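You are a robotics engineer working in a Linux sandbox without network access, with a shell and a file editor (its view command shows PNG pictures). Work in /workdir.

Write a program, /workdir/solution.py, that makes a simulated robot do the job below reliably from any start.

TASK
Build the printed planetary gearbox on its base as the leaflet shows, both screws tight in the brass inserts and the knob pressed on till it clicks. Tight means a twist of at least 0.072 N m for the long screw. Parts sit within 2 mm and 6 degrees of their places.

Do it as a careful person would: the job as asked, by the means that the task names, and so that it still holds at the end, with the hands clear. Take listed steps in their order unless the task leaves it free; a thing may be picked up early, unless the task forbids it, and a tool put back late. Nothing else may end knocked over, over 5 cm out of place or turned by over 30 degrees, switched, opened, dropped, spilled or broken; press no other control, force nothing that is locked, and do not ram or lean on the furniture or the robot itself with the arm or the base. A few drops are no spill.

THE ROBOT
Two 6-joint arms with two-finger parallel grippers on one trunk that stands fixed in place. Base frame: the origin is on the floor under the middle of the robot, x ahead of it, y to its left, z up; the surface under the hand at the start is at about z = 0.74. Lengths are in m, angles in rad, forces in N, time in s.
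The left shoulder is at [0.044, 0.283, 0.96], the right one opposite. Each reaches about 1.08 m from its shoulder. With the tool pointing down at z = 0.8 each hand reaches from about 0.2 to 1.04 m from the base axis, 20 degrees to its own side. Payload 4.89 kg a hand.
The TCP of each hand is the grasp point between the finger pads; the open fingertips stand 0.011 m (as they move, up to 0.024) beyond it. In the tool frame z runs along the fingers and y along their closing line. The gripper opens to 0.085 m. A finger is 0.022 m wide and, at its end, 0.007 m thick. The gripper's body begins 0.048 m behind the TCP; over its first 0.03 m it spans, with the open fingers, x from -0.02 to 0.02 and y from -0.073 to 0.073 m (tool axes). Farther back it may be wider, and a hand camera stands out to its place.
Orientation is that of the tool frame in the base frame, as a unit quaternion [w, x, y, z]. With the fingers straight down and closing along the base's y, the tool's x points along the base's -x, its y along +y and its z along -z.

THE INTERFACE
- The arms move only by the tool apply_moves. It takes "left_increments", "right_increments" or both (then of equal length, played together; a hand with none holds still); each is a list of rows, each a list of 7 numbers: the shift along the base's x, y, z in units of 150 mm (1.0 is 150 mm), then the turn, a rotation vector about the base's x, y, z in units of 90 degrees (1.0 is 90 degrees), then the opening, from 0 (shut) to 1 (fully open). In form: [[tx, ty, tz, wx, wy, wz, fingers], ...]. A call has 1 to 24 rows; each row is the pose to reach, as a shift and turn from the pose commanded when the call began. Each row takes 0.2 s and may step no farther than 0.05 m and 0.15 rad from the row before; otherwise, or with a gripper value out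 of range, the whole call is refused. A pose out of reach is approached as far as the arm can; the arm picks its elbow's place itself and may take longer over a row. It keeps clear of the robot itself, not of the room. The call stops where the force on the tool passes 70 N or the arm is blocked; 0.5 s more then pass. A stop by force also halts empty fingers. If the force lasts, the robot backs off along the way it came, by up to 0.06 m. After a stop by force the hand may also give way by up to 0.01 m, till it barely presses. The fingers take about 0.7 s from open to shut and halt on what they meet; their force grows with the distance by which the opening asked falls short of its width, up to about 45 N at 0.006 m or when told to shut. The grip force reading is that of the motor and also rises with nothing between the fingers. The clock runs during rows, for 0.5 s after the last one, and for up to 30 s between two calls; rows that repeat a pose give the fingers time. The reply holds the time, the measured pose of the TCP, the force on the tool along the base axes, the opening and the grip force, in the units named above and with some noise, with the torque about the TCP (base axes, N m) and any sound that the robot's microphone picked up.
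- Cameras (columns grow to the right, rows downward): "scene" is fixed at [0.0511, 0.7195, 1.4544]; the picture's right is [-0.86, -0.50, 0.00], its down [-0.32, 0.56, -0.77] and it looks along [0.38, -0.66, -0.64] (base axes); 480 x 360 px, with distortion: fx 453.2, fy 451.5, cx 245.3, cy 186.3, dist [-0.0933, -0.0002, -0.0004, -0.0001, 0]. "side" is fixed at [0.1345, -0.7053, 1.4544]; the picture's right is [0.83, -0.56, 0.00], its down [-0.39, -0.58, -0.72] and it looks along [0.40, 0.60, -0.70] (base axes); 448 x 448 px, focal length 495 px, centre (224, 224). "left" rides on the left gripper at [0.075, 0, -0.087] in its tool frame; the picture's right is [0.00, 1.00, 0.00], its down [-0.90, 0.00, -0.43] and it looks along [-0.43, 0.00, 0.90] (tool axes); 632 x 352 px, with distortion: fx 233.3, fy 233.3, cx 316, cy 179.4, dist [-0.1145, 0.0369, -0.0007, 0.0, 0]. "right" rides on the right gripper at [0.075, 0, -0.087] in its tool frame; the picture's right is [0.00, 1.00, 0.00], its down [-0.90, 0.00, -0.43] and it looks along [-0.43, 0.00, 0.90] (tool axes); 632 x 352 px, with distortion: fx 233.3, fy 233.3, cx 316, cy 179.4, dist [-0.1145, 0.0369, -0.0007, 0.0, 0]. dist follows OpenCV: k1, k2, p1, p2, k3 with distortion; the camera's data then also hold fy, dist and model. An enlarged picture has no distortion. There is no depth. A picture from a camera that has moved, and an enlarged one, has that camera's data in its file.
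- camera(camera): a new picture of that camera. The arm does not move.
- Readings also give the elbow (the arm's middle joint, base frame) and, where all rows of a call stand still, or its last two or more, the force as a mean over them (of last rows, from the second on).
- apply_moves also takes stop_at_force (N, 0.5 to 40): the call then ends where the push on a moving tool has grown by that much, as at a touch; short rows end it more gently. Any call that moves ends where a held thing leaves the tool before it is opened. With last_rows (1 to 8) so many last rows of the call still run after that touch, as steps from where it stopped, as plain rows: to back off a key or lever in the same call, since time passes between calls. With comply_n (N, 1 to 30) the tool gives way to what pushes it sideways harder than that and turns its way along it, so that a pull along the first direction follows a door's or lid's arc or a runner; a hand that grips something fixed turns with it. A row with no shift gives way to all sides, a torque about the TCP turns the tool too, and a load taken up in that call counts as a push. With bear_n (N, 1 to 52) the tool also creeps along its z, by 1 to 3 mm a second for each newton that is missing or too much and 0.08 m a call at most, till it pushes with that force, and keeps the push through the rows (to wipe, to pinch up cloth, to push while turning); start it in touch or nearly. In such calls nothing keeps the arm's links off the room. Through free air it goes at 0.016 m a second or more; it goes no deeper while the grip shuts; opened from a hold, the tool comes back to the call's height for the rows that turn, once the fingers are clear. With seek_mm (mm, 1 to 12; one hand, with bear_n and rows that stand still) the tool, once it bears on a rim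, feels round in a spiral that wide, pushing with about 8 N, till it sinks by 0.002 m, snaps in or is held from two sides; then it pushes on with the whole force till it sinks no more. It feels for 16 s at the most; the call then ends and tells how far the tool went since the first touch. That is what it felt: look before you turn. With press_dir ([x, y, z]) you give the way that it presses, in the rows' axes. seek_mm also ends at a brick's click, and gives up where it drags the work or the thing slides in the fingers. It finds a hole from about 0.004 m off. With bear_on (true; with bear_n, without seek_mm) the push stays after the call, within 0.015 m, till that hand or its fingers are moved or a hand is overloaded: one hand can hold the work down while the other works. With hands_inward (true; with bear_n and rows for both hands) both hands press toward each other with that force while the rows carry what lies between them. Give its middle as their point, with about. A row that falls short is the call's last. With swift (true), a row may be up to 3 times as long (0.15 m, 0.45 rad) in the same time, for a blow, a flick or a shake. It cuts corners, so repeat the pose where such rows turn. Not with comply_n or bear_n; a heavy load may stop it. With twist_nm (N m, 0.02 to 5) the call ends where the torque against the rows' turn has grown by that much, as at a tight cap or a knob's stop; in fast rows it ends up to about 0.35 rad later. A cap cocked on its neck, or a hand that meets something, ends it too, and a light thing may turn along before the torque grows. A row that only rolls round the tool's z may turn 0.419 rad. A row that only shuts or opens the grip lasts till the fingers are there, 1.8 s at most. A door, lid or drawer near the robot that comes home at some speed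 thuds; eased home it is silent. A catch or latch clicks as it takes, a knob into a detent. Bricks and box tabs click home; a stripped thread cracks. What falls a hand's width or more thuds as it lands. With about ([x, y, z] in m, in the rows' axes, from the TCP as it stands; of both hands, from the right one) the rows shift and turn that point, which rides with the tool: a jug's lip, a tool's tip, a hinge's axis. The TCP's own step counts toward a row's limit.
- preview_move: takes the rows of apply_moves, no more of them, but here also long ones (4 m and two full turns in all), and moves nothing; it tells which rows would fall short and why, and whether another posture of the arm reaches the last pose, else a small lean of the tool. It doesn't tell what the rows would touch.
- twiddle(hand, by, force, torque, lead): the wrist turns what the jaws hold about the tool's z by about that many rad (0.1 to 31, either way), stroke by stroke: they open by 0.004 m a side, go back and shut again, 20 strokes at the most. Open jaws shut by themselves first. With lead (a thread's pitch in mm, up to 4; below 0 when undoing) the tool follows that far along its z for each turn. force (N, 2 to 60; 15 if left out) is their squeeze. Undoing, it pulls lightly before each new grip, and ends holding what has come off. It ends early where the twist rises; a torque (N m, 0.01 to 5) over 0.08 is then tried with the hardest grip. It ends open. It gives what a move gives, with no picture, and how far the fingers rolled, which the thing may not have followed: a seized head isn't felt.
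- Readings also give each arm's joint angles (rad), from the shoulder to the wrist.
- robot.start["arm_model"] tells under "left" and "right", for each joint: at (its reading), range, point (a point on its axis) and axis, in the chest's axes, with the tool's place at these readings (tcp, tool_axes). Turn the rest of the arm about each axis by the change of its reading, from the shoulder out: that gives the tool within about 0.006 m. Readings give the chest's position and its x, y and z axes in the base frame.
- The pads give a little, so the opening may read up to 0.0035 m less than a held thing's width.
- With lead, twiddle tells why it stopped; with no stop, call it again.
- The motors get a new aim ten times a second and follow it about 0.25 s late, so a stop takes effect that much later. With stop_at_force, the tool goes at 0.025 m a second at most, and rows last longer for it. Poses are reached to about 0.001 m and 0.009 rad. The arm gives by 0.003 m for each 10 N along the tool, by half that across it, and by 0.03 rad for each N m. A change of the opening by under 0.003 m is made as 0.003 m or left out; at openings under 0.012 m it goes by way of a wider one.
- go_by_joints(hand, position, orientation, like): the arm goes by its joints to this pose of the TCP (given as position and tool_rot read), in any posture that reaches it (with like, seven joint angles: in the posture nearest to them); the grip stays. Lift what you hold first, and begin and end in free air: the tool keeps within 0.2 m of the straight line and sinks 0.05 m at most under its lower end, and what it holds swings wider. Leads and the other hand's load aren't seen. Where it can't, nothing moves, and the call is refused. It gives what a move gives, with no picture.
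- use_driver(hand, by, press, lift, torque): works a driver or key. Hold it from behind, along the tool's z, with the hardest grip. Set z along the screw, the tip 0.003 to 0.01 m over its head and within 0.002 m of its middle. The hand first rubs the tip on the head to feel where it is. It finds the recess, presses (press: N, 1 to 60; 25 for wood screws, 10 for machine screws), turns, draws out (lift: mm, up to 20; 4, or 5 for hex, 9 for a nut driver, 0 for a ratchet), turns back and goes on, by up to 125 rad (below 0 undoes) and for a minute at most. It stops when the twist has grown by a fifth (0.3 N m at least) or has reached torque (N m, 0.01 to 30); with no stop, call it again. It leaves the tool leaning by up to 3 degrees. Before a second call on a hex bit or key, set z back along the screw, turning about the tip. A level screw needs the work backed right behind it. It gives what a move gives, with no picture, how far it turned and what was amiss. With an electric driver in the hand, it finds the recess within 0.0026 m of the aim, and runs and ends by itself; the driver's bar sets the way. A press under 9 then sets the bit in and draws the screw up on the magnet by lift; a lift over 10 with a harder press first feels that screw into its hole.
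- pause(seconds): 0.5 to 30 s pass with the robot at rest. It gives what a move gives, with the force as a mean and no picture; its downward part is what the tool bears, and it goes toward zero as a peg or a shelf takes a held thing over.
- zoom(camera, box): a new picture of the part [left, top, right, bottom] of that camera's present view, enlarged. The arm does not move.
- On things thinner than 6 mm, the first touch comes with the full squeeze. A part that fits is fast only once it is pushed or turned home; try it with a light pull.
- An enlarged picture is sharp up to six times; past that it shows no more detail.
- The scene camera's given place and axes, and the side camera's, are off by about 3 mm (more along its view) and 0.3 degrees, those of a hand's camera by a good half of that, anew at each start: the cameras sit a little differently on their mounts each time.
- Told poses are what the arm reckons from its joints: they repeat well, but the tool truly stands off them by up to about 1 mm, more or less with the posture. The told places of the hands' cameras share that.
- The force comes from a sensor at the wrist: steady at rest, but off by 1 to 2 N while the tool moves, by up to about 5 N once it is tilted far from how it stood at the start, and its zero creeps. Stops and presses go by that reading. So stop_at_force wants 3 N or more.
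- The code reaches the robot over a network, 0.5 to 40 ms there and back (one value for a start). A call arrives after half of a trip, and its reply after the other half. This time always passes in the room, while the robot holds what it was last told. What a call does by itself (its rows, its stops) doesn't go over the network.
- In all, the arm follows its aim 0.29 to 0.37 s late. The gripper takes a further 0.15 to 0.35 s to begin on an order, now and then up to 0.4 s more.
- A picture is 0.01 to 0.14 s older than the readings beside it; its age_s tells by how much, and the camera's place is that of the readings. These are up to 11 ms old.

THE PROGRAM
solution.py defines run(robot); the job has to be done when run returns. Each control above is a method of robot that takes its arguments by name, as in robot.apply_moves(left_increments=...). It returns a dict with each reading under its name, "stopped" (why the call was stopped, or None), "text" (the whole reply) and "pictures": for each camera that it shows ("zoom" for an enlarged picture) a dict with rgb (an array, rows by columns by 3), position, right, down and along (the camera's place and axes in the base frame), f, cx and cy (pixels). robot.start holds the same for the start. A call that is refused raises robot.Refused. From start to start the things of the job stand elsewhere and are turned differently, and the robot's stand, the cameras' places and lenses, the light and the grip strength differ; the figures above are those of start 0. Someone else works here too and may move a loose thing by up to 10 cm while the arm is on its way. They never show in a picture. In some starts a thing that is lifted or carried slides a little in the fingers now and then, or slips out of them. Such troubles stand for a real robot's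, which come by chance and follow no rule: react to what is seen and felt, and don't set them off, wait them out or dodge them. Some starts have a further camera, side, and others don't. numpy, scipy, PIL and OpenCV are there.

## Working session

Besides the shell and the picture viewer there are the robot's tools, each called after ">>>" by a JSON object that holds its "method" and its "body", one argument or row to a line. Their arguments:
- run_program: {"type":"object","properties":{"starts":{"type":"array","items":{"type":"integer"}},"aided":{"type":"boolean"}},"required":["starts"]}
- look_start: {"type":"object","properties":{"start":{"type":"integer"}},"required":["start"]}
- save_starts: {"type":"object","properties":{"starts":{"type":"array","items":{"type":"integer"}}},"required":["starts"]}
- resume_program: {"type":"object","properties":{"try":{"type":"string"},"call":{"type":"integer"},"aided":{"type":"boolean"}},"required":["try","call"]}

Start 0 reads:
t: 0.0
left_position: [0.5673, 0.2255, 1.0473]
left_tool_rot: [0.001, 0.001, 1.0, 0.0]
left_force: [0.0, 0.0, 0.0]
left_torque: [0.0, 0.0, 0.0]
left_width: 0.0852
left_finger_force: 0.1
left_joint angles: [0.117, 0.106, 0.0, 1.705, 1.813, 1.571, 0.115]
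left_elbow: [0.104, 0.408, 1.3831]
right_position: [0.7044, -0.3314, 1.0265]
right_tool_rot: [0.0, 0.0, 1.0, 0.0]
right_force: [0.0, 0.0, 0.0]
right_torque: [0.0, 0.0, 0.0]
right_width: 0.0852
right_finger_force: 0.2
right_joint angles: [-0.07, 0.372, 0.0, 1.424, 1.796, 1.571, -0.07]
right_elbow: [0.2141, -0.424, 1.3558]
chest position: [0.0, 0.0001, 0.9601]
chest axes: [[1.0, -0.0004, 0.0], [0.0004, 1.0, 0.0], [0.0, 0.0, 1.0]]
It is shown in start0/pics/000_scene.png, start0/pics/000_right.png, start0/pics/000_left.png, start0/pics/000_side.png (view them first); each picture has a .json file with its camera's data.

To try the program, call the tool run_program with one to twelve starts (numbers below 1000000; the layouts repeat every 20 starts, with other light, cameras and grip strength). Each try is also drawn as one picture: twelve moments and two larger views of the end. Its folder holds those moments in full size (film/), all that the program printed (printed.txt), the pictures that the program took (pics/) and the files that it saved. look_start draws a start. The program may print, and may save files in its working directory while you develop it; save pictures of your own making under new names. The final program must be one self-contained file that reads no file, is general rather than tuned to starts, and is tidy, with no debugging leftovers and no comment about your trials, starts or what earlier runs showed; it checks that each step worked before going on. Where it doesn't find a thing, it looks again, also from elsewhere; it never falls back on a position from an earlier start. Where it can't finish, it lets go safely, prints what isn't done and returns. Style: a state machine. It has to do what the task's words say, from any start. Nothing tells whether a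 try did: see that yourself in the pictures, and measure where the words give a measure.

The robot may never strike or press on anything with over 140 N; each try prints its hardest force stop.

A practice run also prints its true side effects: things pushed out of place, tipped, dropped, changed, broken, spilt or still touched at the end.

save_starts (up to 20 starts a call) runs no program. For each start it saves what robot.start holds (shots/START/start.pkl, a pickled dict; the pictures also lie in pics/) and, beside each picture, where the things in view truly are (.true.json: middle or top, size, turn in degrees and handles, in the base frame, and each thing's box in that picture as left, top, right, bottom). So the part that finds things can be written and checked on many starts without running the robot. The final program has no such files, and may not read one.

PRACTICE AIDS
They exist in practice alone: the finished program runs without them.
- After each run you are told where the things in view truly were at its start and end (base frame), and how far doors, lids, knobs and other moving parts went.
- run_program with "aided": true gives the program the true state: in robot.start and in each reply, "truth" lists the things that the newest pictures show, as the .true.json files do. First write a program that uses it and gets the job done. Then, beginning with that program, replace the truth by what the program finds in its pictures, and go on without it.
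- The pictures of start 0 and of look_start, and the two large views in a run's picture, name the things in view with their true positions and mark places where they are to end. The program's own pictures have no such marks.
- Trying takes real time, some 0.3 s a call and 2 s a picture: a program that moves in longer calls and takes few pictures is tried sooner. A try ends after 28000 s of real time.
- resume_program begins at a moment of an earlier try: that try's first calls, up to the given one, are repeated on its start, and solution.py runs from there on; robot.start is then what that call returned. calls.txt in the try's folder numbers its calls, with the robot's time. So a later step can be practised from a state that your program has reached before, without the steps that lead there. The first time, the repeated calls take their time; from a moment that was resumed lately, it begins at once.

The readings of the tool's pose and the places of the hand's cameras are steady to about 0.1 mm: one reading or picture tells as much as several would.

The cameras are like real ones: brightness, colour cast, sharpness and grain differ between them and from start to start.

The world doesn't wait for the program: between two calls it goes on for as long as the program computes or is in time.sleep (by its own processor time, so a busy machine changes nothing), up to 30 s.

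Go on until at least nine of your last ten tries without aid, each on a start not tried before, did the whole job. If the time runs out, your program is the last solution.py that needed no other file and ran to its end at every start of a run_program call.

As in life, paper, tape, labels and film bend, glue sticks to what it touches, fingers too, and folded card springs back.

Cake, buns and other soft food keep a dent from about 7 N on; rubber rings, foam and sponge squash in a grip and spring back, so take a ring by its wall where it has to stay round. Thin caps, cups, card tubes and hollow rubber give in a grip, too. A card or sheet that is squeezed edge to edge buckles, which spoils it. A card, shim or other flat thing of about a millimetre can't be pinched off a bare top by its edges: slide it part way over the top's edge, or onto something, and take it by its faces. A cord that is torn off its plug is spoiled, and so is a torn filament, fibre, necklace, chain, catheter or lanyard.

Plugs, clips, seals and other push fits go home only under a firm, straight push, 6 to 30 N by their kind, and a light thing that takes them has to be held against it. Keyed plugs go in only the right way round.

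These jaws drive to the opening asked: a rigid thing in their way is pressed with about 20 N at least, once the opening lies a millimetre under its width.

```bash
cd /workdir; ls -laR . | head -100; nproc; free -g; python3 -V; python3 -c "import cv2, scipy, numpy; print(cv2.__version__, scipy.__version__, numpy.__version__)"
```

```text
.:
total 16
drwxr-xr-x  4 agent agent 4096 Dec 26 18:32 .
drwxr-xr-x 22 root  root  4096 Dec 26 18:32 ..
drwxr-xr-x  2 agent agent 4096 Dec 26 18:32 pics
drwxr-xr-x  3 agent agent 4096 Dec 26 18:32 start0

./pics:
total 8
drwxr-xr-x 2 agent agent 4096 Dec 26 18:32 .
drwxr-xr-x 4 agent agent 4096 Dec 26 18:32 ..

./start0:
total 12
drwxr-xr-x 3 agent agent 4096 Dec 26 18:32 .
drwxr-xr-x 4 agent agent 4096 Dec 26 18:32 ..
drwxr-xr-x 2 agent agent 4096 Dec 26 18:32 pics

./start0/pics:
total 1220
drwxr-xr-x 2 agent agent   4096 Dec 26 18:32 .
drwxr-xr-x 3 agent agent   4096 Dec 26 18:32 ..
-rw-r--r-- 1 agent agent    271 Jan  1  1970 000_left.json
-rw-r--r-- 1 agent agent 354220 Jan  1  1970 000_left.png
-rw-r--r-- 1 agent agent    274 Jan  1  1970 000_right.json
-rw-r--r-- 1 agent agent 321876 Jan  1  1970 000_right.png
-rw-r--r-- 1 agent agent    278 Jan  1  1970 000_scene.json
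-rw-r--r-- 1 agent agent 257770 Jan  1  1970 000_scene.png
-rw-r--r-- 1 agent agent    198 Jan  1  1970 000_side.json
-rw-r--r-- 1 agent agent 283488 Jan  1  1970 000_side.png
2
               total        used        free      shared  buff/cache   available
Mem:               3           0           3           0           0           3
Swap:              0           0           0
Python 3.13.15
4.12.0 1.16.1 2.3.5
```

View /workdir/start0/pics/000_scene.png

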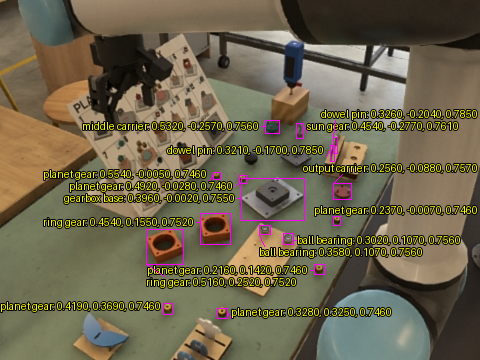

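View /workdir/start0/pics/000_right.png

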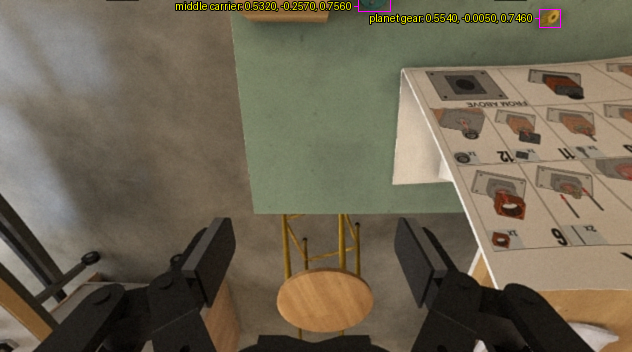

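View /workdir/start0/pics/000_left.png

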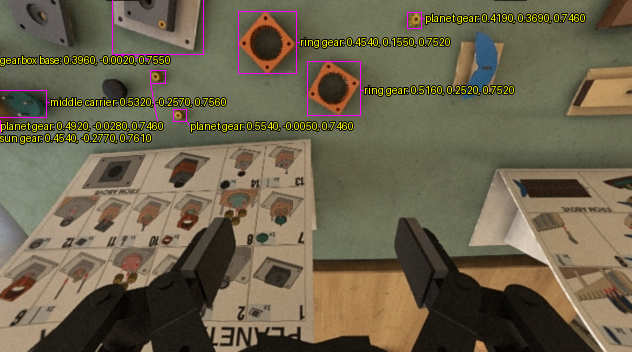

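View /workdir/start0/pics/000_side.png

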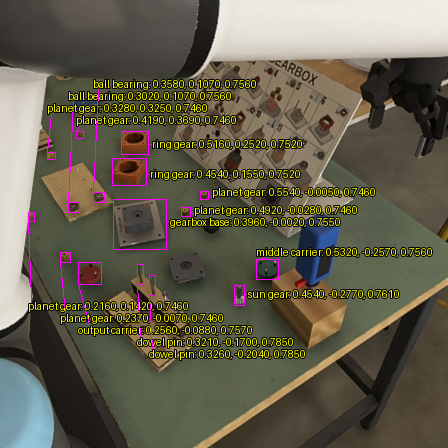

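>>> {"method": "save_starts", "body": {
  "starts": [0,1,2,3,4,5,6,7,8,9,10,11,12,13,14,15,16,17,18,19]
}}

```text
shots/0: start.pkl, pics/000_scene.true.json, pics/000_right.true.json, pics/000_left.true.json, pics/000_side.true.json
shots/1: start.pkl, pics/000_scene.true.json, pics/000_right.true.json, pics/000_left.true.json, pics/000_side.true.json
shots/2: start.pkl, pics/000_scene.true.json, pics/000_right.true.json, pics/000_left.true.json, pics/000_side.true.json
shots/3: start.pkl, pics/000_scene.true.json, pics/000_right.true.json, pics/000_left.true.json, pics/000_side.true.json
shots/4: start.pkl, pics/000_scene.true.json, pics/000_right.true.json, pics/000_left.true.json, pics/000_side.true.json
shots/5: start.pkl, pics/000_scene.true.json, pics/000_right.true.json, pics/000_left.true.json, pics/000_side.true.json
shots/6: start.pkl, pics/000_scene.true.json, pics/000_right.true.json, pics/000_left.true.json, pics/000_side.true.json
shots/7: start.pkl, pics/000_scene.true.json, pics/000_right.true.json, pics/000_left.true.json, pics/000_side.true.json
shots/8: start.pkl, pics/000_scene.true.json, pics/000_right.true.json, pics/000_left.true.json, pics/000_side.true.json
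shots/9: start.pkl, pics/000_scene.true.json, pics/000_right.true.json, pics/000_left.true.json, pics/000_side.true.json
shots/10: start.pkl, pics/000_scene.true.json, pics/000_right.true.json, pics/000_left.true.json, pics/000_side.true.json
shots/11: start.pkl, pics/000_scene.true.json, pics/000_right.true.json, pics/000_left.true.json, pics/000_side.true.json
shots/12: start.pkl, pics/000_scene.true.json, pics/000_right.true.json, pics/000_left.true.json, pics/000_side.true.json
shots/13: start.pkl, pics/000_scene.true.json, pics/000_right.true.json, pics/000_left.true.json, pics/000_side.true.json
shots/14: start.pkl, pics/000_scene.true.json, pics/000_right.true.json, pics/000_left.true.json, pics/000_side.true.json
shots/15: start.pkl, pics/000_scene.true.json, pics/000_right.true.json, pics/000_left.true.json, pics/000_side.true.json
shots/16: start.pkl, pics/000_scene.true.json, pics/000_right.true.json, pics/000_left.true.json, pics/000_side.true.json
shots/17: start.pkl, pics/000_scene.true.json, pics/000_right.true.json, pics/000_left.true.json, pics/000_side.true.json
shots/18: start.pkl, pics/000_scene.true.json, pics/000_right.true.json, pics/000_left.true.json, pics/000_side.true.json
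shots/19: start.pkl, pics/000_scene.true.json, pics/000_right.true.json, pics/000_left.true.json, pics/000_side.true.json
```

```bash
cd /workdir; cat start0/pics/*.json; ls -R shots | head -40
```

```text
{"position": [0.4918, 0.2254, 1.1343], "right": [0.0007, 1.0, -0.0005], "down": [0.9019, -0.0004, 0.432], "along": [0.432, -0.0007, -0.9019], "f": 233.3, "cx": 316.0, "cy": 179.4, "fy": 233.3, "dist": [-0.1145, 0.0369, -0.0007, 0.0, 0], "model": "radial", "age_s": 0.026}{"position": [0.6288, -0.3313, 1.1132], "right": [0.0005, 1.0, -0.0005], "down": [0.9027, -0.0001, 0.4302], "along": [0.4302, -0.0007, -0.9027], "f": 233.3, "cx": 316.0, "cy": 179.4, "fy": 233.3, "dist": [-0.1145, 0.0369, -0.0007, 0.0, 0], "model": "radial", "age_s": 0.032}{"position": [0.0511, 0.7195, 1.4544], "right": [-0.8648, -0.5021, 0.0], "down": [-0.3234, 0.557, -0.765], "along": [0.3841, -0.6615, -0.6441], "f": 453.2, "cx": 245.3, "cy": 186.3, "fy": 451.5, "dist": [-0.0933, -0.0002, -0.0004, -0.0001, 0], "model": "radial", "age_s": 0.113}{"position": [0.1345, -0.7053, 1.4544], "right": [0.831, -0.5563, 0.0], "down": [-0.3873, -0.5785, -0.7179], "along": [0.3994, 0.5966, -0.6961], "f": 494.8, "cx": 224.0, "cy": 224.0, "age_s": 0.103}shots:
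0
1
10
11
12
13
14
15
16
17
18
19
2
3
4
5
6
7
8
9

shots/0:
pics
start.pkl

shots/0/pics:
000_left.json
000_left.png
000_left.true.json
000_right.json
000_right.png
000_right.true.json
000_scene.json
000_scene.png
000_scene.true.json
000_side.json
000_side.png
000_side.true.json
```

```bash
cd /workdir; cat shots/0/pics/000_scene.true.json; echo; cat shots/0/pics/000_side.true.json | head -c 3000; echo; python3 -c "
import pickle
d=pickle.load(open('shots/0/start.pkl','rb'))
for k,v in d.items():
    if k=='pictures':
        for c,p in v.items(): print(c,{a:(b if a!='rgb' else b.shape) for a,b in p.items()})
    else: print(k,':',v)
"
```

```text
{"time_s": 0.0, "things": [{"name": "gearbox base", "centre": [0.396, -0.002, 0.755], "size": [0.12, 0.09, 0.03], "yaw": -109.0, "tilt": 0, "foot_top_z": [0.74, 0.77], "box": [241, 178, 304, 220]}, {"name": "planet gear", "centre": [0.419, 0.369, 0.746], "size": [0.017, 0.017, 0.012], "yaw": -156.0, "tilt": 0, "foot_top_z": [0.74, 0.752], "box": [163, 303, 172, 314]}, {"name": "planet gear", "centre": [0.328, 0.325, 0.746], "size": [0.017, 0.017, 0.012], "yaw": -124.0, "tilt": 0, "foot_top_z": [0.74, 0.752], "box": [217, 308, 227, 318]}, {"name": "planet gear", "centre": [0.216, 0.142, 0.746], "size": [0.017, 0.017, 0.012], "yaw": -154.0, "tilt": 0, "foot_top_z": [0.74, 0.752], "box": [314, 264, 324, 274]}, {"name": "planet gear", "centre": [0.554, -0.005, 0.746], "size": [0.017, 0.017, 0.012], "yaw": -128.0, "tilt": 0, "foot_top_z": [0.74, 0.752], "box": [213, 172, 220, 179]}, {"name": "planet gear", "centre": [0.492, -0.028, 0.746], "size": [0.017, 0.017, 0.012], "yaw": -65.0, "tilt": 0, "foot_top_z": [0.74, 0.752], "box": [239, 175, 246, 183]}, {"name": "planet gear", "centre": [0.237, -0.007, 0.746], "size": [0.017, 0.017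, 0.012], "yaw": 8.0, "tilt": 0, "foot_top_z": [0.74, 0.752], "box": [333, 216, 340, 225]}, {"name": "ball bearing", "centre": [0.302, 0.107, 0.756], "size": [0.022, 0.022, 0.007], "yaw": -90.0, "tilt": 0, "foot_top_z": [0.753, 0.76], "box": [283, 233, 293, 244]}, {"name": "ball bearing", "centre": [0.358, 0.107, 0.756], "size": [0.022, 0.022, 0.007], "yaw": -90.0, "tilt": 0, "foot_top_z": [0.753, 0.76], "box": [259, 225, 270, 234]}, {"name": "output carrier", "centre": [0.256, -0.088, 0.757], "size": [0.04, 0.04, 0.035], "yaw": 56.0, "tilt": 0, "foot_top_z": [0.74, 0.775], "box": [333, 183, 351, 199]}, {"name": "middle carrier", "centre": [0.532, -0.257, 0.756], "size": [0.04, 0.04, 0.032], "yaw": -15.0, "tilt": 0, "foot_top_z": [0.74, 0.772], "box": [265, 120, 279, 133]}, {"name": "sun gear", "centre": [0.454, -0.277, 0.761], "size": [0.017, 0.017, 0.042], "yaw": -143.0, "tilt": 0, "foot_top_z": [0.74, 0.782], "box": [296, 123, 303, 138]}, {"name": "dowel pin", "centre": [0.321, -0.17, 0.785], "size": [0.005, 0.005, 0.078], "yaw": -81.0, "tilt": 0, "foot_top_z": [0.746, 0.824], "box": [330, 145, 334, 161]}, {"name": "dowel pin", "centre": [0.326, -0.204, 0.785], "size": [0.005, 0.005, 0.078], "yaw": -81.0, "tilt": 0, "foot_top_z": [0.746, 0.824], "box": [333, 137, 337, 153]}, {"name": "ring gear", "centre": [0.454, 0.155, 0.752], "size": [0.058, 0.058, 0.024], "yaw": 43.0, "tilt": 0, "foot_top_z": [0.74, 0.764], "box": [200, 213, 230, 244]}, {"name": "ring gear", "centre": [0.516, 0.252, 0.752], "size": [0.058, 0.058, 0.024], "yaw": -31.0, "tilt": 0, "foot_top_z": [0.74, 0.764], "box": [146, 229, 183, 264]}]}
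{"time_s": 0.0, "things": [{"name": "gearbox base", "centre": [0.396, -0.002, 0.755], "size": [0.12, 0.09, 0.03], "yaw": -109.0, "tilt": 0, "foot_top_z": [0.74, 0.77], "box": [113, 199, 166, 249]}, {"name": "planet gear", "centre": [0.419, 0.369, 0.746], "size": [0.017, 0.017, 0.012], "yaw": -156.0, "tilt": 0, "foot_top_z": [0.74, 0.752], "box": [76, 131, 83, 138]}, {"name": "planet gear", "centre": [0.328, 0.325, 0.746], "size": [0.017, 0.017, 0.012], "yaw": -124.0, "tilt": 0, "foot_top_z": [0.74, 0.752], "box": [47, 152, 55, 159]}, {"name": "planet gear", "centre": [0.216, 0.142, 0.746], "size": [0.017, 0.017, 0.012], "yaw": -154.0, "tilt": 0, "foot_top_z": [0.74, 0.752], "box": [28, 212, 34, 221]}, {"name": "planet gear", "centre": [0.554, -0.005, 0.746], "size": [0.017, 0.017, 0.012], "yaw": -128.0, "tilt": 0, "foot_top_z": [0.74, 0.752], "box": [200, 191, 208, 199]}, {"name": "planet gear", "centre": [0.492, -0.028, 0.746], "size": [0.017, 0.017, 0.012], "yaw": -65.0, "tilt": 0, "foot_top_z": [0.74, 0.752], "box": [181, 207, 190, 216]}, {"name": "planet gear", "centre": [0.237, -0.007, 0.746], "size": [0.017, 0.017, 0.012], "yaw": 8.0, "tilt": 0, "foot_top_z": [0.74, 0.752], "box": [60, 252, 70, 262]}, {"name": "ball bearing", "centre": [0.302, 0.107, 0.756], "size": [0.022, 0.022, 0.007], "yaw": -90.0, "tilt": 0, "foot_top_z": [0.753, 0.76], "box": [68, 202, 79, 212]}, {"name": "ball bearing", "centre": [0.358, 0.107, 0.756], "size": [0.022, 0.022, 0.007], "yaw": -90.0, "tilt": 0, "foot_top_z": [0.753, 0.76], "box": [93, 192, 104, 202]}, {"name": "output carrier", "centre": [0.256, -0.088, 0.757], "size": [0.04, 0.04, 0.035], "yaw": 56.0, "tilt": 0, "foot_top_z": [0.74, 0.775], "box": [78, 262, 101, 284]}, {"name": "middle carrier", "centre": [0.532, -0.257, 0.756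], "size": [0.04, 0.04, 0.032], "yaw": -15.0, "tilt": 0, "foot_top_z": [0.74, 0.772], "box": [256, 259, 278, 279]}, {"name": "sun gear", "centre": [0.454, -0.277, 0.761], "size": [0.017, 0.017, 0.042], "yaw": -143.0, "tilt": 0, "foot_top_z": [0.74, 0.782], "box": [234, 285, 244, 305]}, {"name": "dowel pin", "centre": [0.321, -0.17, 0.785], "size": [0.005, 0.005, 0.078], "yaw": -81.0, "tilt": 0, "foot_top_z": [0.746, 0.824], "box": [137, 264, 143, 284]}, {"name": "dowel pin", "centre": [0.326, -0.204, 0.785], "size": [0.005, 0.005, 0.078], "yaw": -81.0, "tilt": 0, "foot_top_z": [0.746, 0.824], "box": [149, 275, 155, 295]}, {"name": "ring gear", "centre": [0.454, 0.155, 0.752], "size": [0.058, 0.058, 0.024], "yaw": 43.0, "tilt": 0, "foot_top_z": [0.74, 0.764], "box": [112, 158, 146, 185]}, {"name": "ring gear", "centre": [0.516, 0.252, 0.752], "size": [0.058, 0.058, 0.024], "yaw": -31.0, "tilt": 0, "foot_top_z": [0.74, 0.764], "box": [121, 131, 148, 154]}]}
stopped : None
text : t: 0.0
left_position: [0.5673, 0.2255, 1.0473]
left_tool_rot: [0.001, 0.001, 1.0, 0.0]
left_force: [0.0, 0.0, 0.0]
left_torque: [0.0, 0.0, 0.0]
left_width: 0.0852
left_finger_force: 0.1
left_joint angles: [0.117, 0.106, 0.0, 1.705, 1.813, 1.571, 0.115]
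left_elbow: [0.104, 0.408, 1.3831]
right_position: [0.7044, -0.3314, 1.0265]
right_tool_rot: [0.0, 0.0, 1.0, 0.0]
right_force: [0.0, 0.0, 0.0]
right_torque: [0.0, 0.0, 0.0]
right_width: 0.0852
right_finger_force: 0.2
right_joint angles: [-0.07, 0.372, 0.0, 1.424, 1.796, 1.571, -0.07]
right_elbow: [0.2141, -0.424, 1.3558]
chest position: [0.0, 0.0001, 0.9601]
chest axes: [[1.0, -0.0004, 0.0], [0.0004, 1.0, 0.0], [0.0, 0.0, 1.0]]
t : 0.0
left_position : [0.5673, 0.2255, 1.0473]
left_tool_rot : [0.001, 0.001, 1.0, 0.0]
left_force : [0.0, 0.0, 0.0]
left_torque : [0.0, 0.0, 0.0]
left_width : 0.0852
left_finger_force : 0.1
left_joint angles : [0.117, 0.106, 0.0, 1.705, 1.813, 1.571, 0.115]
left_elbow : [0.104, 0.408, 1.3831]
right_position : [0.7044, -0.3314, 1.0265]
right_tool_rot : [0.0, 0.0, 1.0, 0.0]
right_force : [0.0, 0.0, 0.0]
right_torque : [0.0, 0.0, 0.0]
right_width : 0.0852
right_finger_force : 0.2
right_joint angles : [-0.07, 0.372, 0.0, 1.424, 1.796, 1.571, -0.07]
right_elbow : [0.2141, -0.424, 1.3558]
chest position : [0.0, 0.0001, 0.9601]
chest axes : [[1.0, -0.0004, 0.0], [0.0004, 1.0, 0.0], [0.0, 0.0, 1.0]]
scene {'position': array([0.0511, 0.7195, 1.4544]), 'right': array([-0.8648, -0.5021,  0.    ]), 'down': array([-0.3234,  0.557 , -0.765 ]), 'along': array([ 0.3841, -0.6615, -0.6441]), 'f': 453.2, 'cx': 245.3, 'cy': 186.3, 'fy': 451.5, 'dist': array([-0.0933, -0.0002, -0.0004, -0.0001,  0.    ]), 'model': 'radial', 'age_s': 0.113, 'rgb': (360, 480, 3)}
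right {'position': array([ 0.6288, -0.3313,  1.1132]), 'right': array([ 5.e-04,  1.e+00, -5.e-04]), 'down': array([ 9.027e-01, -1.000e-04,  4.302e-01]), 'along': array([ 4.302e-01, -7.000e-04, -9.027e-01]), 'f': 233.3, 'cx': 316.0, 'cy': 179.4, 'fy': 233.3, 'dist': array([-0.1145,  0.0369, -0.0007,  0.    ,  0.    ]), 'model': 'radial', 'age_s': 0.032, 'rgb': (352, 632, 3)}
left {'position': array([0.4918, 0.2254, 1.1343]), 'right': array([ 7.e-04,  1.e+00, -5.e-04]), 'down': array([ 9.019e-01, -4.000e-04,  4.320e-01]), 'along': array([ 4.320e-01, -7.000e-04, -9.019e-01]), 'f': 233.3, 'cx': 316.0, 'cy': 179.4, 'fy': 233.3, 'dist': array([-0.1145,  0.0369, -0.0007,  0.    ,  0.    ]), 'model': 'radial', 'age_s': 0.026, 'rgb': (352, 632, 3)}
side {'position': array([ 0.1345, -0.7053,  1.4544]), 'right': array([ 0.831 , -0.5563,  0.    ]), 'down': array([-0.3873, -0.5785, -0.7179]), 'along': array([ 0.3994,  0.5966, -0.6961]), 'f': 494.8, 'cx': 224.0, 'cy': 224.0, 'age_s': 0.103, 'rgb': (448, 448, 3)}
arm_model : {'left': {'at': [0.11624, 0.10629, 0.0, 1.70501, 1.81322, 1.5708, 0.11572], 'range': [[-2.96706, 2.96706], [-1.65806, 1.95477], [0.0, 0.0], [0.03491, 2.86234], [-1.15192, 4.76475], [-2.96706, 2.96706], [-3.05433, 3.05433]], 'point': [[0.06, 0.42, 0.0], [0.044, 0.2829, 0.0], [0.044, 0.2829, 0.0], [0.104, 0.4078, 0.4226], [0.4821, 0.3637, 0.3292], [0.4674, 0.2375, 0.3292], [0.5669, 0.2259, 0.2294]], 'axis': [[0.0, 0.0, -1.0], [0.116, 0.9933, 0.0], [0.0, 0.0, 0.0], [0.116, 0.9933, 0.0], [-0.116, -0.9933, 0.0], [0.9933, -0.116, 0.0017], [-0.0017, 0.0002, 1.0]], 'slides': [False, False, False, False, False, False, False], 'tcp': [0.5672, 0.2259, 0.0873], 'tool_axes': [[-1.0, 0.0005, -0.0017], [0.0005, 1.0, -0.0002], [0.0017, -0.0002, -1.0]]}, 'right': {'at': [-0.07034,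 0.3721, 0.0, 1.42332, 1.79542, 1.57097, -0.07016], 'range': [[-2.96706, 2.96706], [-1.65806, 1.95477], [0.0, 0.0], [0.03491, 2.86234], [-1.15192, 4.76475], [-2.96706, 2.96706], [-3.05433, 3.05433]], 'point': [[0.06, -0.42, 0.0], [0.0697, -0.2823, 0.0], [0.0697, -0.2823, 0.0], [0.2147, -0.4239, 0.3959], [0.5959, -0.4507, 0.3085], [0.6048, -0.324, 0.3085], [0.7045, -0.3311, 0.2085]], 'axis': [[0.0, 0.0, 1.0], [0.0702, 0.9975, 0.0], [0.0, 0.0, 0.0], [0.0702, 0.9975, 0.0], [-0.0702, -0.9975, 0.0], [-0.9975, 0.0702, 0.0001], [-0.0001, -0.0002, -1.0]], 'slides': [False, False, False, False, False, False, False], 'tcp': [0.7045, -0.3311, 0.0665], 'tool_axes': [[-1.0, 0.0002, 0.0001], [0.0002, 1.0, -0.0002], [-0.0001, -0.0002, -1.0]]}}
```

```bash
cd /workdir; mkdir -p tools v; cat > tools/mont.py <<'E'
import sys, cv2, numpy as np
def mont(files, out, cols, scale=1.0, labels=None):
    ims=[cv2.imread(f) if isinstance(f,str) else f for f in files]
    ims=[i for i in ims if i is not None]
    if scale!=1: ims=[cv2.resize(i,None,fx=scale,fy=scale,interpolation=cv2.INTER_AREA if scale<1 else cv2.INTER_CUBIC) for i in ims]
    h=max(i.shape[0] for i in ims); w=max(i.shape[1] for i in ims)
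    rows=(len(ims)+cols-1)//cols
    M=np.zeros((rows*h,cols*w,3),np.uint8)
    for k,i in enumerate(ims):
        r,c=divmod(k,cols); M[r*h:r*h+i.shape[0],c*w:c*w+i.shape[1]]=i
        if labels: cv2.putText(M,str(labels[k]),(c*w+3,r*h+14),0,0.5,(0,255,255),1,cv2.LINE_AA)
    cv2.imwrite(out,M)
if __name__=='__main__':
    import os
    fs=sys.argv[4:]
    mont(fs,sys.argv[1],int(sys.argv[2]),float(sys.argv[3]),[os.path.basename(f)[:-4] for f in fs])
E
python3 - <<'E'
import sys; sys.path.insert(0,'tools')
from mont import mont
import json,glob,collections,pickle
mont([f'shots/{i}/pics/000_scene.png' for i in range(12)],'v/m0.png',4,1,list(range(12)))
for i in range(20):
    T={}
    for f in glob.glob(f'shots/{i}/pics/*.true.json'):
        for t in json.load(open(f))['things']:
            T[(t['name'],tuple(t['centre']))]=t
    d=pickle.load(open(f'shots/{i}/start.pkl','rb'))
    print(i, list(d['pictures']), d['left_position'], d['right_position'], d['chest position'], d['pictures']['left']['f'],d['pictures']['left']['rgb'].shape, d['pictures']['scene']['position'])
    print('   ', '; '.join(f"{k[0]} {k[1]} {T[k]['yaw']}" for k in sorted(T)))
E
```

```text
0 ['scene', 'right', 'left', 'side'] [0.5673, 0.2255, 1.0473] [0.7044, -0.3314, 1.0265] [0.0, 0.0001, 0.9601] 233.3 (352, 632, 3) [0.0511 0.7195 1.4544]
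    ball bearing (0.302, 0.107, 0.756) -90.0; ball bearing (0.358, 0.107, 0.756) -90.0; dowel pin (0.321, -0.17, 0.785) -81.0; dowel pin (0.326, -0.204, 0.785) -81.0; gearbox base (0.396, -0.002, 0.755) -109.0; middle carrier (0.532, -0.257, 0.756) -15.0; output carrier (0.256, -0.088, 0.757) 56.0; planet gear (0.216, 0.142, 0.746) -154.0; planet gear (0.237, -0.007, 0.746) 8.0; planet gear (0.328, 0.325, 0.746) -124.0; planet gear (0.419, 0.369, 0.746) -156.0; planet gear (0.492, -0.028, 0.746) -65.0; planet gear (0.554, -0.005, 0.746) -128.0; ring gear (0.454, 0.155, 0.752) 43.0; ring gear (0.516, 0.252, 0.752) -31.0; sun gear (0.454, -0.277, 0.761) -143.0
1 ['scene', 'right', 'left', 'side'] [0.6902, 0.1955, 0.9956] [0.5785, -0.3572, 1.0821] [0.0, -0.0001, 0.9599] 233.3 (352, 632, 3) [-0.0353 -0.7224  1.4096]
    ball bearing (0.302, 0.088, 0.756) -79.0; ball bearing (0.357, 0.099, 0.756) -79.0; dowel pin (0.327, -0.224, 0.785) -88.0; dowel pin (0.329, -0.259, 0.785) -88.0; gearbox base (0.39, -0.07, 0.755) -90.0; middle carrier (0.287, -0.449, 0.756) 32.0; output carrier (0.286, -0.184, 0.754) 108.0; planet gear (0.319, 0.028, 0.746) -18.0; planet gear (0.391, 0.033, 0.746) 33.0; planet gear (0.429, 0.105, 0.746) 45.0; planet gear (0.469, -0.079, 0.746) 107.0; planet gear (0.522, -0.063, 0.746) -59.0; planet gear (0.537, 0.251, 0.746) 150.0; ring gear (0.276, -0.105, 0.752) -6.0; ring gear (0.443, 0.182, 0.752) 117.0; sun gear (0.51, -0.135, 0.761) 29.0
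2 ['scene', 'right', 'left', 'side'] [0.6362, 0.1855, 1.0437] [0.5414, -0.4007, 1.0519] [0.0, 0.0001, 0.96] 233.3 (352, 632, 3) [0.0874 0.6013 1.3593]
    ball bearing (0.355, 0.047, 0.756) -96.0; ball bearing (0.41, 0.04, 0.756) -96.0; dowel pin (0.386, -0.171, 0.785) -90.0; dowel pin (0.387, -0.206, 0.785) -90.0; gearbox base (0.434, -0.063, 0.755) -88.0; middle carrier (0.303, -0.044, 0.756) 179.0; output carrier (0.601, -0.045, 0.757) 56.0; planet gear (0.284, 0.005, 0.746) -84.0; planet gear (0.351, -0.083, 0.746) 0.0; planet gear (0.389, 0.114, 0.752) -167.0; planet gear (0.496, 0.263, 0.746) -11.0; planet gear (0.507, 0.213, 0.746) -85.0; planet gear (0.546, -0.03, 0.746) -20.0; ring gear (0.306, 0.261, 0.752) -33.0; ring gear (0.545, 0.039, 0.752) 86.0; sun gear (0.435, -0.289, 0.761) -51.0
3 ['scene', 'right', 'left', 'side'] [0.69, 0.3524, 1.0175] [0.652, -0.1455, 0.9984] [0.0001, -0.0001, 0.9601] 233.3 (352, 632, 3) [0.974  0.1236 1.5707]
    ball bearing (0.284, 0.145, 0.756) -98.0; ball bearing (0.34, 0.137, 0.756) -98.0; dowel pin (0.388, -0.048, 0.785) -81.0; dowel pin (0.394, -0.083, 0.785) -81.0; gearbox base (0.538, 0.03, 0.755) -8.0; middle carrier (0.305, -0.191, 0.756) -81.0; output carrier (0.476, -0.111, 0.757) 149.0; planet gear (0.315, 0.359, 0.746) -38.0; planet gear (0.422, 0.004, 0.746) -35.0; planet gear (0.44, 0.226, 0.746) -101.0; planet gear (0.456, 0.354, 0.746) 102.0; planet gear (0.457, 0.162, 0.746) -92.0; planet gear (0.567, 0.125, 0.746) 79.0; ring gear (0.341, 0.025, 0.752) 11.0; ring gear (0.603, 0.344, 0.752) 167.0; sun gear (0.572, -0.218, 0.761) -151.0
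4 ['scene', 'right', 'left', 'side'] [0.5597, 0.0273, 1.0233] [0.5395, -0.5042, 1.0095] [-0.0001, -0.0001, 0.9601] 233.3 (352, 632, 3) [0.2555 0.5909 1.4279]
    ball bearing (0.338, -0.004, 0.756) -89.0; ball bearing (0.394, -0.003, 0.756) -89.0; dowel pin (0.36, -0.285, 0.785) -90.0; dowel pin (0.36, -0.25, 0.785) -90.0; gearbox base (0.411, -0.112, 0.755) -105.0; middle carrier (0.285, -0.085, 0.756) 8.0; output carrier (0.309, -0.161, 0.757) 171.0; planet gear (0.216, -0.042, 0.746) 132.0; planet gear (0.226, -0.17, 0.746) -67.0; planet gear (0.25, 0.116, 0.746) -132.0; planet gear (0.254, 0.019, 0.746) 42.0; planet gear (0.283, 0.167, 0.746) -50.0; planet gear (0.525, -0.158, 0.746) -52.0; ring gear (0.453, 0.2, 0.752) -16.0; ring gear (0.491, 0.026, 0.752) 62.0; sun gear (0.421, -0.333, 0.761) -167.0
5 ['scene', 'right', 'left', 'side'] [0.6451, 0.3814, 1.0822] [0.5367, -0.162, 1.0732] [0.0002, 0.0001, 0.96] 233.3 (352, 632, 3) [0.9789 0.2875 1.5874]
    ball bearing (0.372, 0.134, 0.756) -74.0; ball bearing (0.426, 0.149, 0.756) -74.0; dowel pin (0.433, -0.148, 0.785) -92.0; dowel pin (0.434, -0.113, 0.785) -92.0; gearbox base (0.455, 0.003, 0.755) -89.0; middle carrier (0.284, -0.097, 0.756) -66.0; output carrier (0.367, -0.339, 0.757) -86.0; planet gear (0.335, 0.163, 0.749) 27.0; planet gear (0.358, -0.041, 0.746) -14.0; planet gear (0.483, 0.282, 0.746) 177.0; planet gear (0.496, 0.094, 0.746) -120.0; planet gear (0.506, 0.219, 0.746) 171.0; planet gear (0.518, 0.133, 0.746) 100.0; ring gear (0.556, -0.024, 0.752) -73.0; ring gear (0.607, 0.287, 0.752) 70.0; sun gear (0.284, 0.023, 0.761) -41.0
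6 ['scene', 'right', 'left', 'side'] [0.56, -0.0153, 0.9868] [0.3845, -0.4932, 1.0009] [0.0001, -0.0, 0.9602] 233.3 (352, 632, 3) [0.0512 0.5533 1.3518]
    ball bearing (0.313, -0.013, 0.756) -88.0; ball bearing (0.369, -0.011, 0.756) -88.0; dowel pin (0.363, -0.286, 0.785) -85.0; dowel pin (0.366, -0.321, 0.785) -85.0; gearbox base (0.362, -0.124, 0.755) -102.0; middle carrier (0.446, -0.001, 0.756) 1.0; output carrier (0.239, -0.342, 0.757) 28.0; planet gear (0.216, -0.024, 0.746) 170.0; planet gear (0.233, -0.179, 0.746) -119.0; planet gear (0.297, 0.215, 0.746) -87.0; planet gear (0.342, 0.133, 0.752) -134.0; planet gear (0.433, 0.105, 0.746) 26.0; planet gear (0.471, 0.17, 0.746) 94.0; ring gear (0.526, 0.047, 0.752) -99.0; ring gear (0.55, -0.131, 0.752) 102.0; sun gear (0.491, -0.2, 0.761) 78.0
7 ['scene', 'right', 'left', 'side'] [0.599, 0.1606, 1.085] [0.6475, -0.3503, 1.0129] [-0.0001, 0.0, 0.9602] 233.3 (352, 632, 3) [0.9356 0.0948 1.6008]
    ball bearing (0.338, 0.056, 0.756) -93.0; ball bearing (0.394, 0.053, 0.756) -93.0; dowel pin (0.41, -0.186, 0.785) -85.0; dowel pin (0.413, -0.221, 0.785) -85.0; gearbox base (0.429, -0.065, 0.755) -75.0; middle carrier (0.278, -0.099, 0.756) -8.0; output carrier (0.577, 0.007, 0.757) 174.0; planet gear (0.32, -0.016, 0.746) -96.0; planet gear (0.336, -0.129, 0.746) 159.0; planet gear (0.413, 0.281, 0.746) 53.0; planet gear (0.512, 0.138, 0.746) 25.0; planet gear (0.55, 0.265, 0.746) 102.0; planet gear (0.635, -0.021, 0.746) 70.0; ring gear (0.471, 0.195, 0.752) -86.0; ring gear (0.492, 0.061, 0.752) -83.0; sun gear (0.572, -0.106, 0.761) 6.0
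8 ['scene', 'right', 'left', 'side'] [0.657, 0.2442, 1.0669] [0.6428, -0.2864, 1.0471] [-0.0001, -0.0, 0.96] 233.3 (352, 632, 3) [ 0.0941 -0.6468  1.3295]
    ball bearing (0.35, 0.096, 0.756) -84.0; ball bearing (0.406, 0.102, 0.756) -84.0; dowel pin (0.432, -0.209, 0.785) -94.0; dowel pin (0.434, -0.174, 0.785) -94.0; gearbox base (0.45, -0.008, 0.755) -92.0; middle carrier (0.591, -0.083, 0.756) -29.0; output carrier (0.307, -0.1, 0.757) 87.0; planet gear (0.327, 0.282, 0.746) 75.0; planet gear (0.362, -0.088, 0.746) 126.0; planet gear (0.476, 0.108, 0.746) 99.0; planet gear (0.477, 0.283, 0.746) -167.0; planet gear (0.517, 0.101, 0.746) -70.0; planet gear (0.56, 0.15, 0.746) 43.0; ring gear (0.543, 0.222, 0.752) 9.0; ring gear (0.565, 0.012, 0.752) -86.0; sun gear (0.594, -0.22, 0.761) -110.0
9 ['scene', 'right', 'left', 'side'] [0.558, 0.0488, 1.0233] [0.6049, -0.468, 1.0609] [-0.0001, 0.0001, 0.9601] 233.3 (352, 632, 3) [ 0.885  -0.2818  1.644 ]
    ball bearing (0.323, 0.023, 0.756) -86.0; ball bearing (0.379, 0.026, 0.756) -86.0; gearbox base (0.384, -0.131, 0.755) -82.0; gearbox cover (0.453, -0.262, 0.754) -89.0; long screw (0.375, -0.319, 0.778) -97.0; middle carrier (0.27, -0.283, 0.756) -21.0; output carrier (0.269, -0.449, 0.757) -179.0; planet gear (0.247, 0.25, 0.746) -131.0; planet gear (0.301, 0.225, 0.746) -44.0; planet gear (0.312, -0.03, 0.746) -46.0; planet gear (0.404, 0.07, 0.749) 84.0; planet gear (0.441, -0.019, 0.746) -56.0; planet gear (0.545, -0.128, 0.746) -100.0; ring gear (0.516, 0.103, 0.752) -140.0; ring gear (0.56, -0.051, 0.752) -43.0; sun gear (0.289, -0.104, 0.761) 124.0
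10 ['scene', 'right', 'left', 'side'] [0.5782, 0.238, 1.0001] [0.5444, -0.3344, 0.9988] [0.0001, 0.0001, 0.96] 233.3 (352, 632, 3) [0.1351 0.7021 1.3573]
    ball bearing (0.302, 0.107, 0.756) -90.0; ball bearing (0.358, 0.107, 0.756) -90.0; dowel pin (0.357, -0.202, 0.785) -91.0; dowel pin (0.358, -0.167, 0.785) -91.0; gearbox base (0.435, 0.02, 0.755) -178.0; middle carrier (0.283, -0.362, 0.756) -80.0; output carrier (0.268, -0.075, 0.757) 58.0; planet gear (0.243, 0.09, 0.746) 118.0; planet gear (0.315, 0.246, 0.752) -108.0; planet gear (0.344, 0.012, 0.746) 47.0; planet gear (0.371, 0.322, 0.746) 119.0; planet gear (0.434, 0.192, 0.746) 54.0; planet gear (0.518, 0.123, 0.746) -146.0; ring gear (0.26, 0.309, 0.752) -174.0; ring gear (0.513, 0.236, 0.752) -125.0; sun gear (0.386, -0.095, 0.761) 162.0
11 ['scene', 'right', 'left', 'side'] [0.6208, 0.2095, 0.9989] [0.6267, -0.3034, 1.0388] [0.0002, 0.0, 0.96] 233.3 (352, 632, 3) [0.1543 0.6435 1.3694]
    ball bearing (0.278, 0.055, 0.756) -97.0; ball bearing (0.333, 0.048, 0.756) -97.0; dowel pin (0.363, -0.175, 0.785) -88.0; dowel pin (0.364, -0.21, 0.785) -88.0; gearbox base (0.398, -0.063, 0.755) -84.0; middle carrier (0.238, -0.369, 0.756) 128.0; output carrier (0.256, -0.081, 0.757) 104.0; planet gear (0.31, -0.039, 0.746) 70.0; planet gear (0.312, -0.117, 0.746) 72.0; planet gear (0.327, 0.152, 0.752) -172.0; planet gear (0.427, 0.199, 0.746) -17.0; planet gear (0.444, 0.277, 0.746) 149.0; planet gear (0.472, 0.166, 0.746) 74.0; ring gear (0.463, 0.095, 0.752) 173.0; ring gear (0.526, -0.009, 0.752) -105.0; sun gear (0.226, -0.284, 0.761) 82.0
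12 ['scene', 'right', 'left', 'side'] [0.6405, 0.0893, 0.9821] [0.4965, -0.4751, 1.0006] [-0.0002, 0.0, 0.9599] 233.3 (352, 632, 3) [0.2028 0.6576 1.4204]
    ball bearing (0.352, 0.007, 0.756) -90.0; ball bearing (0.408, 0.007, 0.756) -90.0; dowel pin (0.41, -0.285, 0.785) -90.0; dowel pin (0.41, -0.25, 0.785) -90.0; gearbox base (0.555, -0.147, 0.755) 174.0; middle carrier (0.423, -0.112, 0.756) -87.0; output carrier (0.403, -0.448, 0.757) 155.0; planet gear (0.267, -0.147, 0.746) 32.0; planet gear (0.281, -0.034, 0.746) 97.0; planet gear (0.344, -0.201, 0.746) -101.0; planet gear (0.357, -0.108, 0.746) -176.0; planet gear (0.494, 0.203, 0.746) -38.0; planet gear (0.53, -0.013, 0.746) -114.0; ring gear (0.495, 0.084, 0.752) 43.0; ring gear (0.602, 0.181, 0.752) -77.0; sun gear (0.28, -0.421, 0.761) -141.0
13 ['scene', 'right', 'left', 'side'] [0.5333, 0.1723, 1.0911] [0.5948, -0.4162, 1.0111] [0.0001, -0.0001, 0.9599] 233.3 (352, 632, 3) [ 0.9453 -0.3016  1.5801]
    ball bearing (0.301, 0.01, 0.756) -84.0; ball bearing (0.357, 0.016, 0.756) -84.0; dowel pin (0.385, -0.271, 0.785) -93.0; dowel pin (0.386, -0.236, 0.785) -93.0; gearbox base (0.462, -0.02, 0.755) -5.0; middle carrier (0.323, -0.44, 0.756) -46.0; output carrier (0.252, -0.392, 0.757) -2.0; planet gear (0.23, 0.094, 0.746) -46.0; planet gear (0.348, -0.105, 0.746) 136.0; planet gear (0.49, -0.118, 0.746) 32.0; planet gear (0.494, 0.098, 0.746) -101.0; planet gear (0.517, 0.223, 0.746) 153.0; planet gear (0.558, -0.174, 0.746) 80.0; ring gear (0.287, -0.122, 0.752) 1.0; ring gear (0.604, 0.155, 0.752) -112.0; sun gear (0.219, -0.305, 0.761) -30.0
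14 ['scene', 'right', 'left', 'side'] [0.589, 0.2866, 1.0482] [0.6713, -0.2649, 1.0296] [-0.0001, 0.0, 0.9601] 233.3 (352, 632, 3) [0.1058 0.6429 1.4574]
    ball bearing (0.402, 0.157, 0.756) -90.0; ball bearing (0.458, 0.157, 0.756) -90.0; dowel pin (0.471, -0.173, 0.785) -89.0; dowel pin (0.471, -0.138, 0.785) -89.0; gearbox base (0.402, 0.06, 0.755) 15.0; middle carrier (0.618, 0.027, 0.756) 124.0; output carrier (0.406, -0.061, 0.757) 167.0; planet gear (0.322, 0.307, 0.746) -112.0; planet gear (0.514, 0.405, 0.746) -20.0; planet gear (0.53, 0.038, 0.746) 128.0; planet gear (0.551, 0.128, 0.746) 109.0; planet gear (0.631, 0.108, 0.746) 126.0; planet gear (0.664, 0.15, 0.746) -112.0; ring gear (0.547, 0.266, 0.752) -80.0; ring gear (0.645, 0.3, 0.752) 137.0; sun gear (0.331, -0.161, 0.761) -106.0
15 ['scene', 'right', 'left', 'side'] [0.5593, -0.0348, 1.0811] [0.4636, -0.6162, 0.9998] [-0.0, -0.0, 0.9601] 233.3 (352, 632, 3) [0.2522 0.2928 1.6011]
    ball bearing (0.29, -0.014, 0.756) -94.0; ball bearing (0.346, -0.018, 0.756) -94.0; dowel pin (0.38, -0.306, 0.785) -87.0; dowel pin (0.382, -0.341, 0.785) -87.0; gearbox base (0.414, -0.178, 0.755) -104.0; middle carrier (0.552, -0.295, 0.756) 136.0; output carrier (0.268, -0.495, 0.757) 159.0; planet gear (0.224, -0.023, 0.746) -169.0; planet gear (0.403, -0.077, 0.746) -106.0; planet gear (0.428, 0.043, 0.746) 77.0; planet gear (0.464, 0.081, 0.746) -175.0; planet gear (0.47, 0.012, 0.746) -28.0; planet gear (0.491, -0.06, 0.746) 75.0; ring gear (0.271, -0.113, 0.752) -150.0; ring gear (0.544, -0.185, 0.752) 40.0; sun gear (0.45, -0.453, 0.761) -40.0
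16 ['scene', 'right', 'left', 'side'] [0.5609, 0.0241, 1.0904] [0.4898, -0.3732, 0.9903] [0.0002, -0.0, 0.96] 233.3 (352, 632, 3) [1.1562 0.0484 1.8107]
    ball bearing (0.255, -0.086, 0.756) -86.0; ball bearing (0.311, -0.082, 0.756) -86.0; dowel pin (0.372, -0.328, 0.785) -99.0; dowel pin (0.377, -0.293, 0.785) -99.0; gearbox base (0.498, -0.016, 0.755) 52.0; middle carrier (0.232, -0.315, 0.756) -90.0; output carrier (0.549, -0.434, 0.757) 12.0; planet gear (0.248, 0.151, 0.746) 30.0; planet gear (0.308, 0.157, 0.746) 126.0; planet gear (0.332, -0.194, 0.746) -107.0; planet gear (0.41, 0.096, 0.746) -86.0; planet gear (0.446, -0.16, 0.746) 113.0; planet gear (0.45, 0.092, 0.746) -90.0; ring gear (0.259, -0.178, 0.752) -78.0; ring gear (0.521, 0.155, 0.752) 7.0; sun gear (0.487, -0.359, 0.761) -73.0
17 ['scene', 'right', 'left', 'side'] [0.6105, 0.1351, 1.0847] [0.6597, -0.3217, 1.0417] [-0.0001, -0.0001, 0.9599] 233.3 (352, 632, 3) [0.1526 0.5961 1.4411]
    ball bearing (0.402, 0.107, 0.756) -90.0; ball bearing (0.458, 0.107, 0.756) -90.0; dowel pin (0.435, -0.147, 0.785) -88.0; dowel pin (0.436, -0.182, 0.785) -88.0; gearbox base (0.417, -0.054, 0.755) -169.0; middle carrier (0.641, 0.013, 0.756) 68.0; output carrier (0.456, -0.375, 0.757) -72.0; planet gear (0.321, 0.209, 0.746) 139.0; planet gear (0.336, 0.093, 0.746) 160.0; planet gear (0.367, 0.33, 0.746) -5.0; planet gear (0.447, 0.044, 0.746) -27.0; planet gear (0.521, 0.16, 0.746) -144.0; planet gear (0.567, -0.063, 0.746) 90.0; ring gear (0.545, 0.297, 0.752) -102.0; ring gear (0.61, 0.104, 0.752) -11.0; sun gear (0.349, -0.321, 0.761) -47.0
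18 ['scene', 'right', 'left', 'side'] [0.6391, 0.2133, 0.9818] [0.572, -0.308, 1.0378] [-0.0001, 0.0001, 0.9601] 233.3 (352, 632, 3) [ 1.0000e-04 -6.1030e-01  1.4284e+00]
    ball bearing (0.402, 0.057, 0.756) -90.0; ball bearing (0.458, 0.057, 0.756) -90.0; dowel pin (0.436, -0.17, 0.785) -76.0; dowel pin (0.445, -0.204, 0.785) -76.0; gearbox base (0.49, -0.07, 0.755) -90.0; middle carrier (0.578, -0.129, 0.756) -47.0; output carrier (0.647, -0.355, 0.757) -155.0; planet gear (0.326, -0.036, 0.746) -6.0; planet gear (0.333, 0.014, 0.746) -172.0; planet gear (0.495, 0.026, 0.746) -126.0; planet gear (0.558, 0.072, 0.746) -101.0; planet gear (0.635, -0.061, 0.746) 3.0; planet gear (0.682, -0.088, 0.746) -83.0; ring gear (0.569, 0.246, 0.752) -172.0; ring gear (0.645, 0.056, 0.752) -147.0; sun gear (0.698, -0.146, 0.761) 92.0
19 ['scene', 'right', 'left', 'side'] [0.6275, 0.1958, 1.0766] [0.7088, -0.3792, 1.0283] [0.0001, 0.0001, 0.96] 233.3 (352, 632, 3) [0.2491 0.769  1.3913]
    ball bearing (0.352, 0.107, 0.756) -90.0; ball bearing (0.408, 0.107, 0.756) -90.0; dowel pin (0.347, -0.183, 0.785) -100.0; dowel pin (0.353, -0.148, 0.785) -100.0; gearbox base (0.423, 0.017, 0.755) 173.0; middle carrier (0.432, -0.26, 0.756) -10.0; output carrier (0.42, -0.171, 0.757) -138.0; planet gear (0.273, -0.046, 0.746) 49.0; planet gear (0.284, 0.12, 0.746) 161.0; planet gear (0.395, 0.146, 0.752) -25.0; planet gear (0.471, 0.168, 0.746) -99.0; planet gear (0.489, 0.272, 0.746) -156.0; planet gear (0.533, -0.043, 0.746) 144.0; ring gear (0.563, 0.259, 0.752) 113.0; ring gear (0.588, 0.134, 0.752) 173.0; sun gear (0.622, -0.147, 0.761) 54.0
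```

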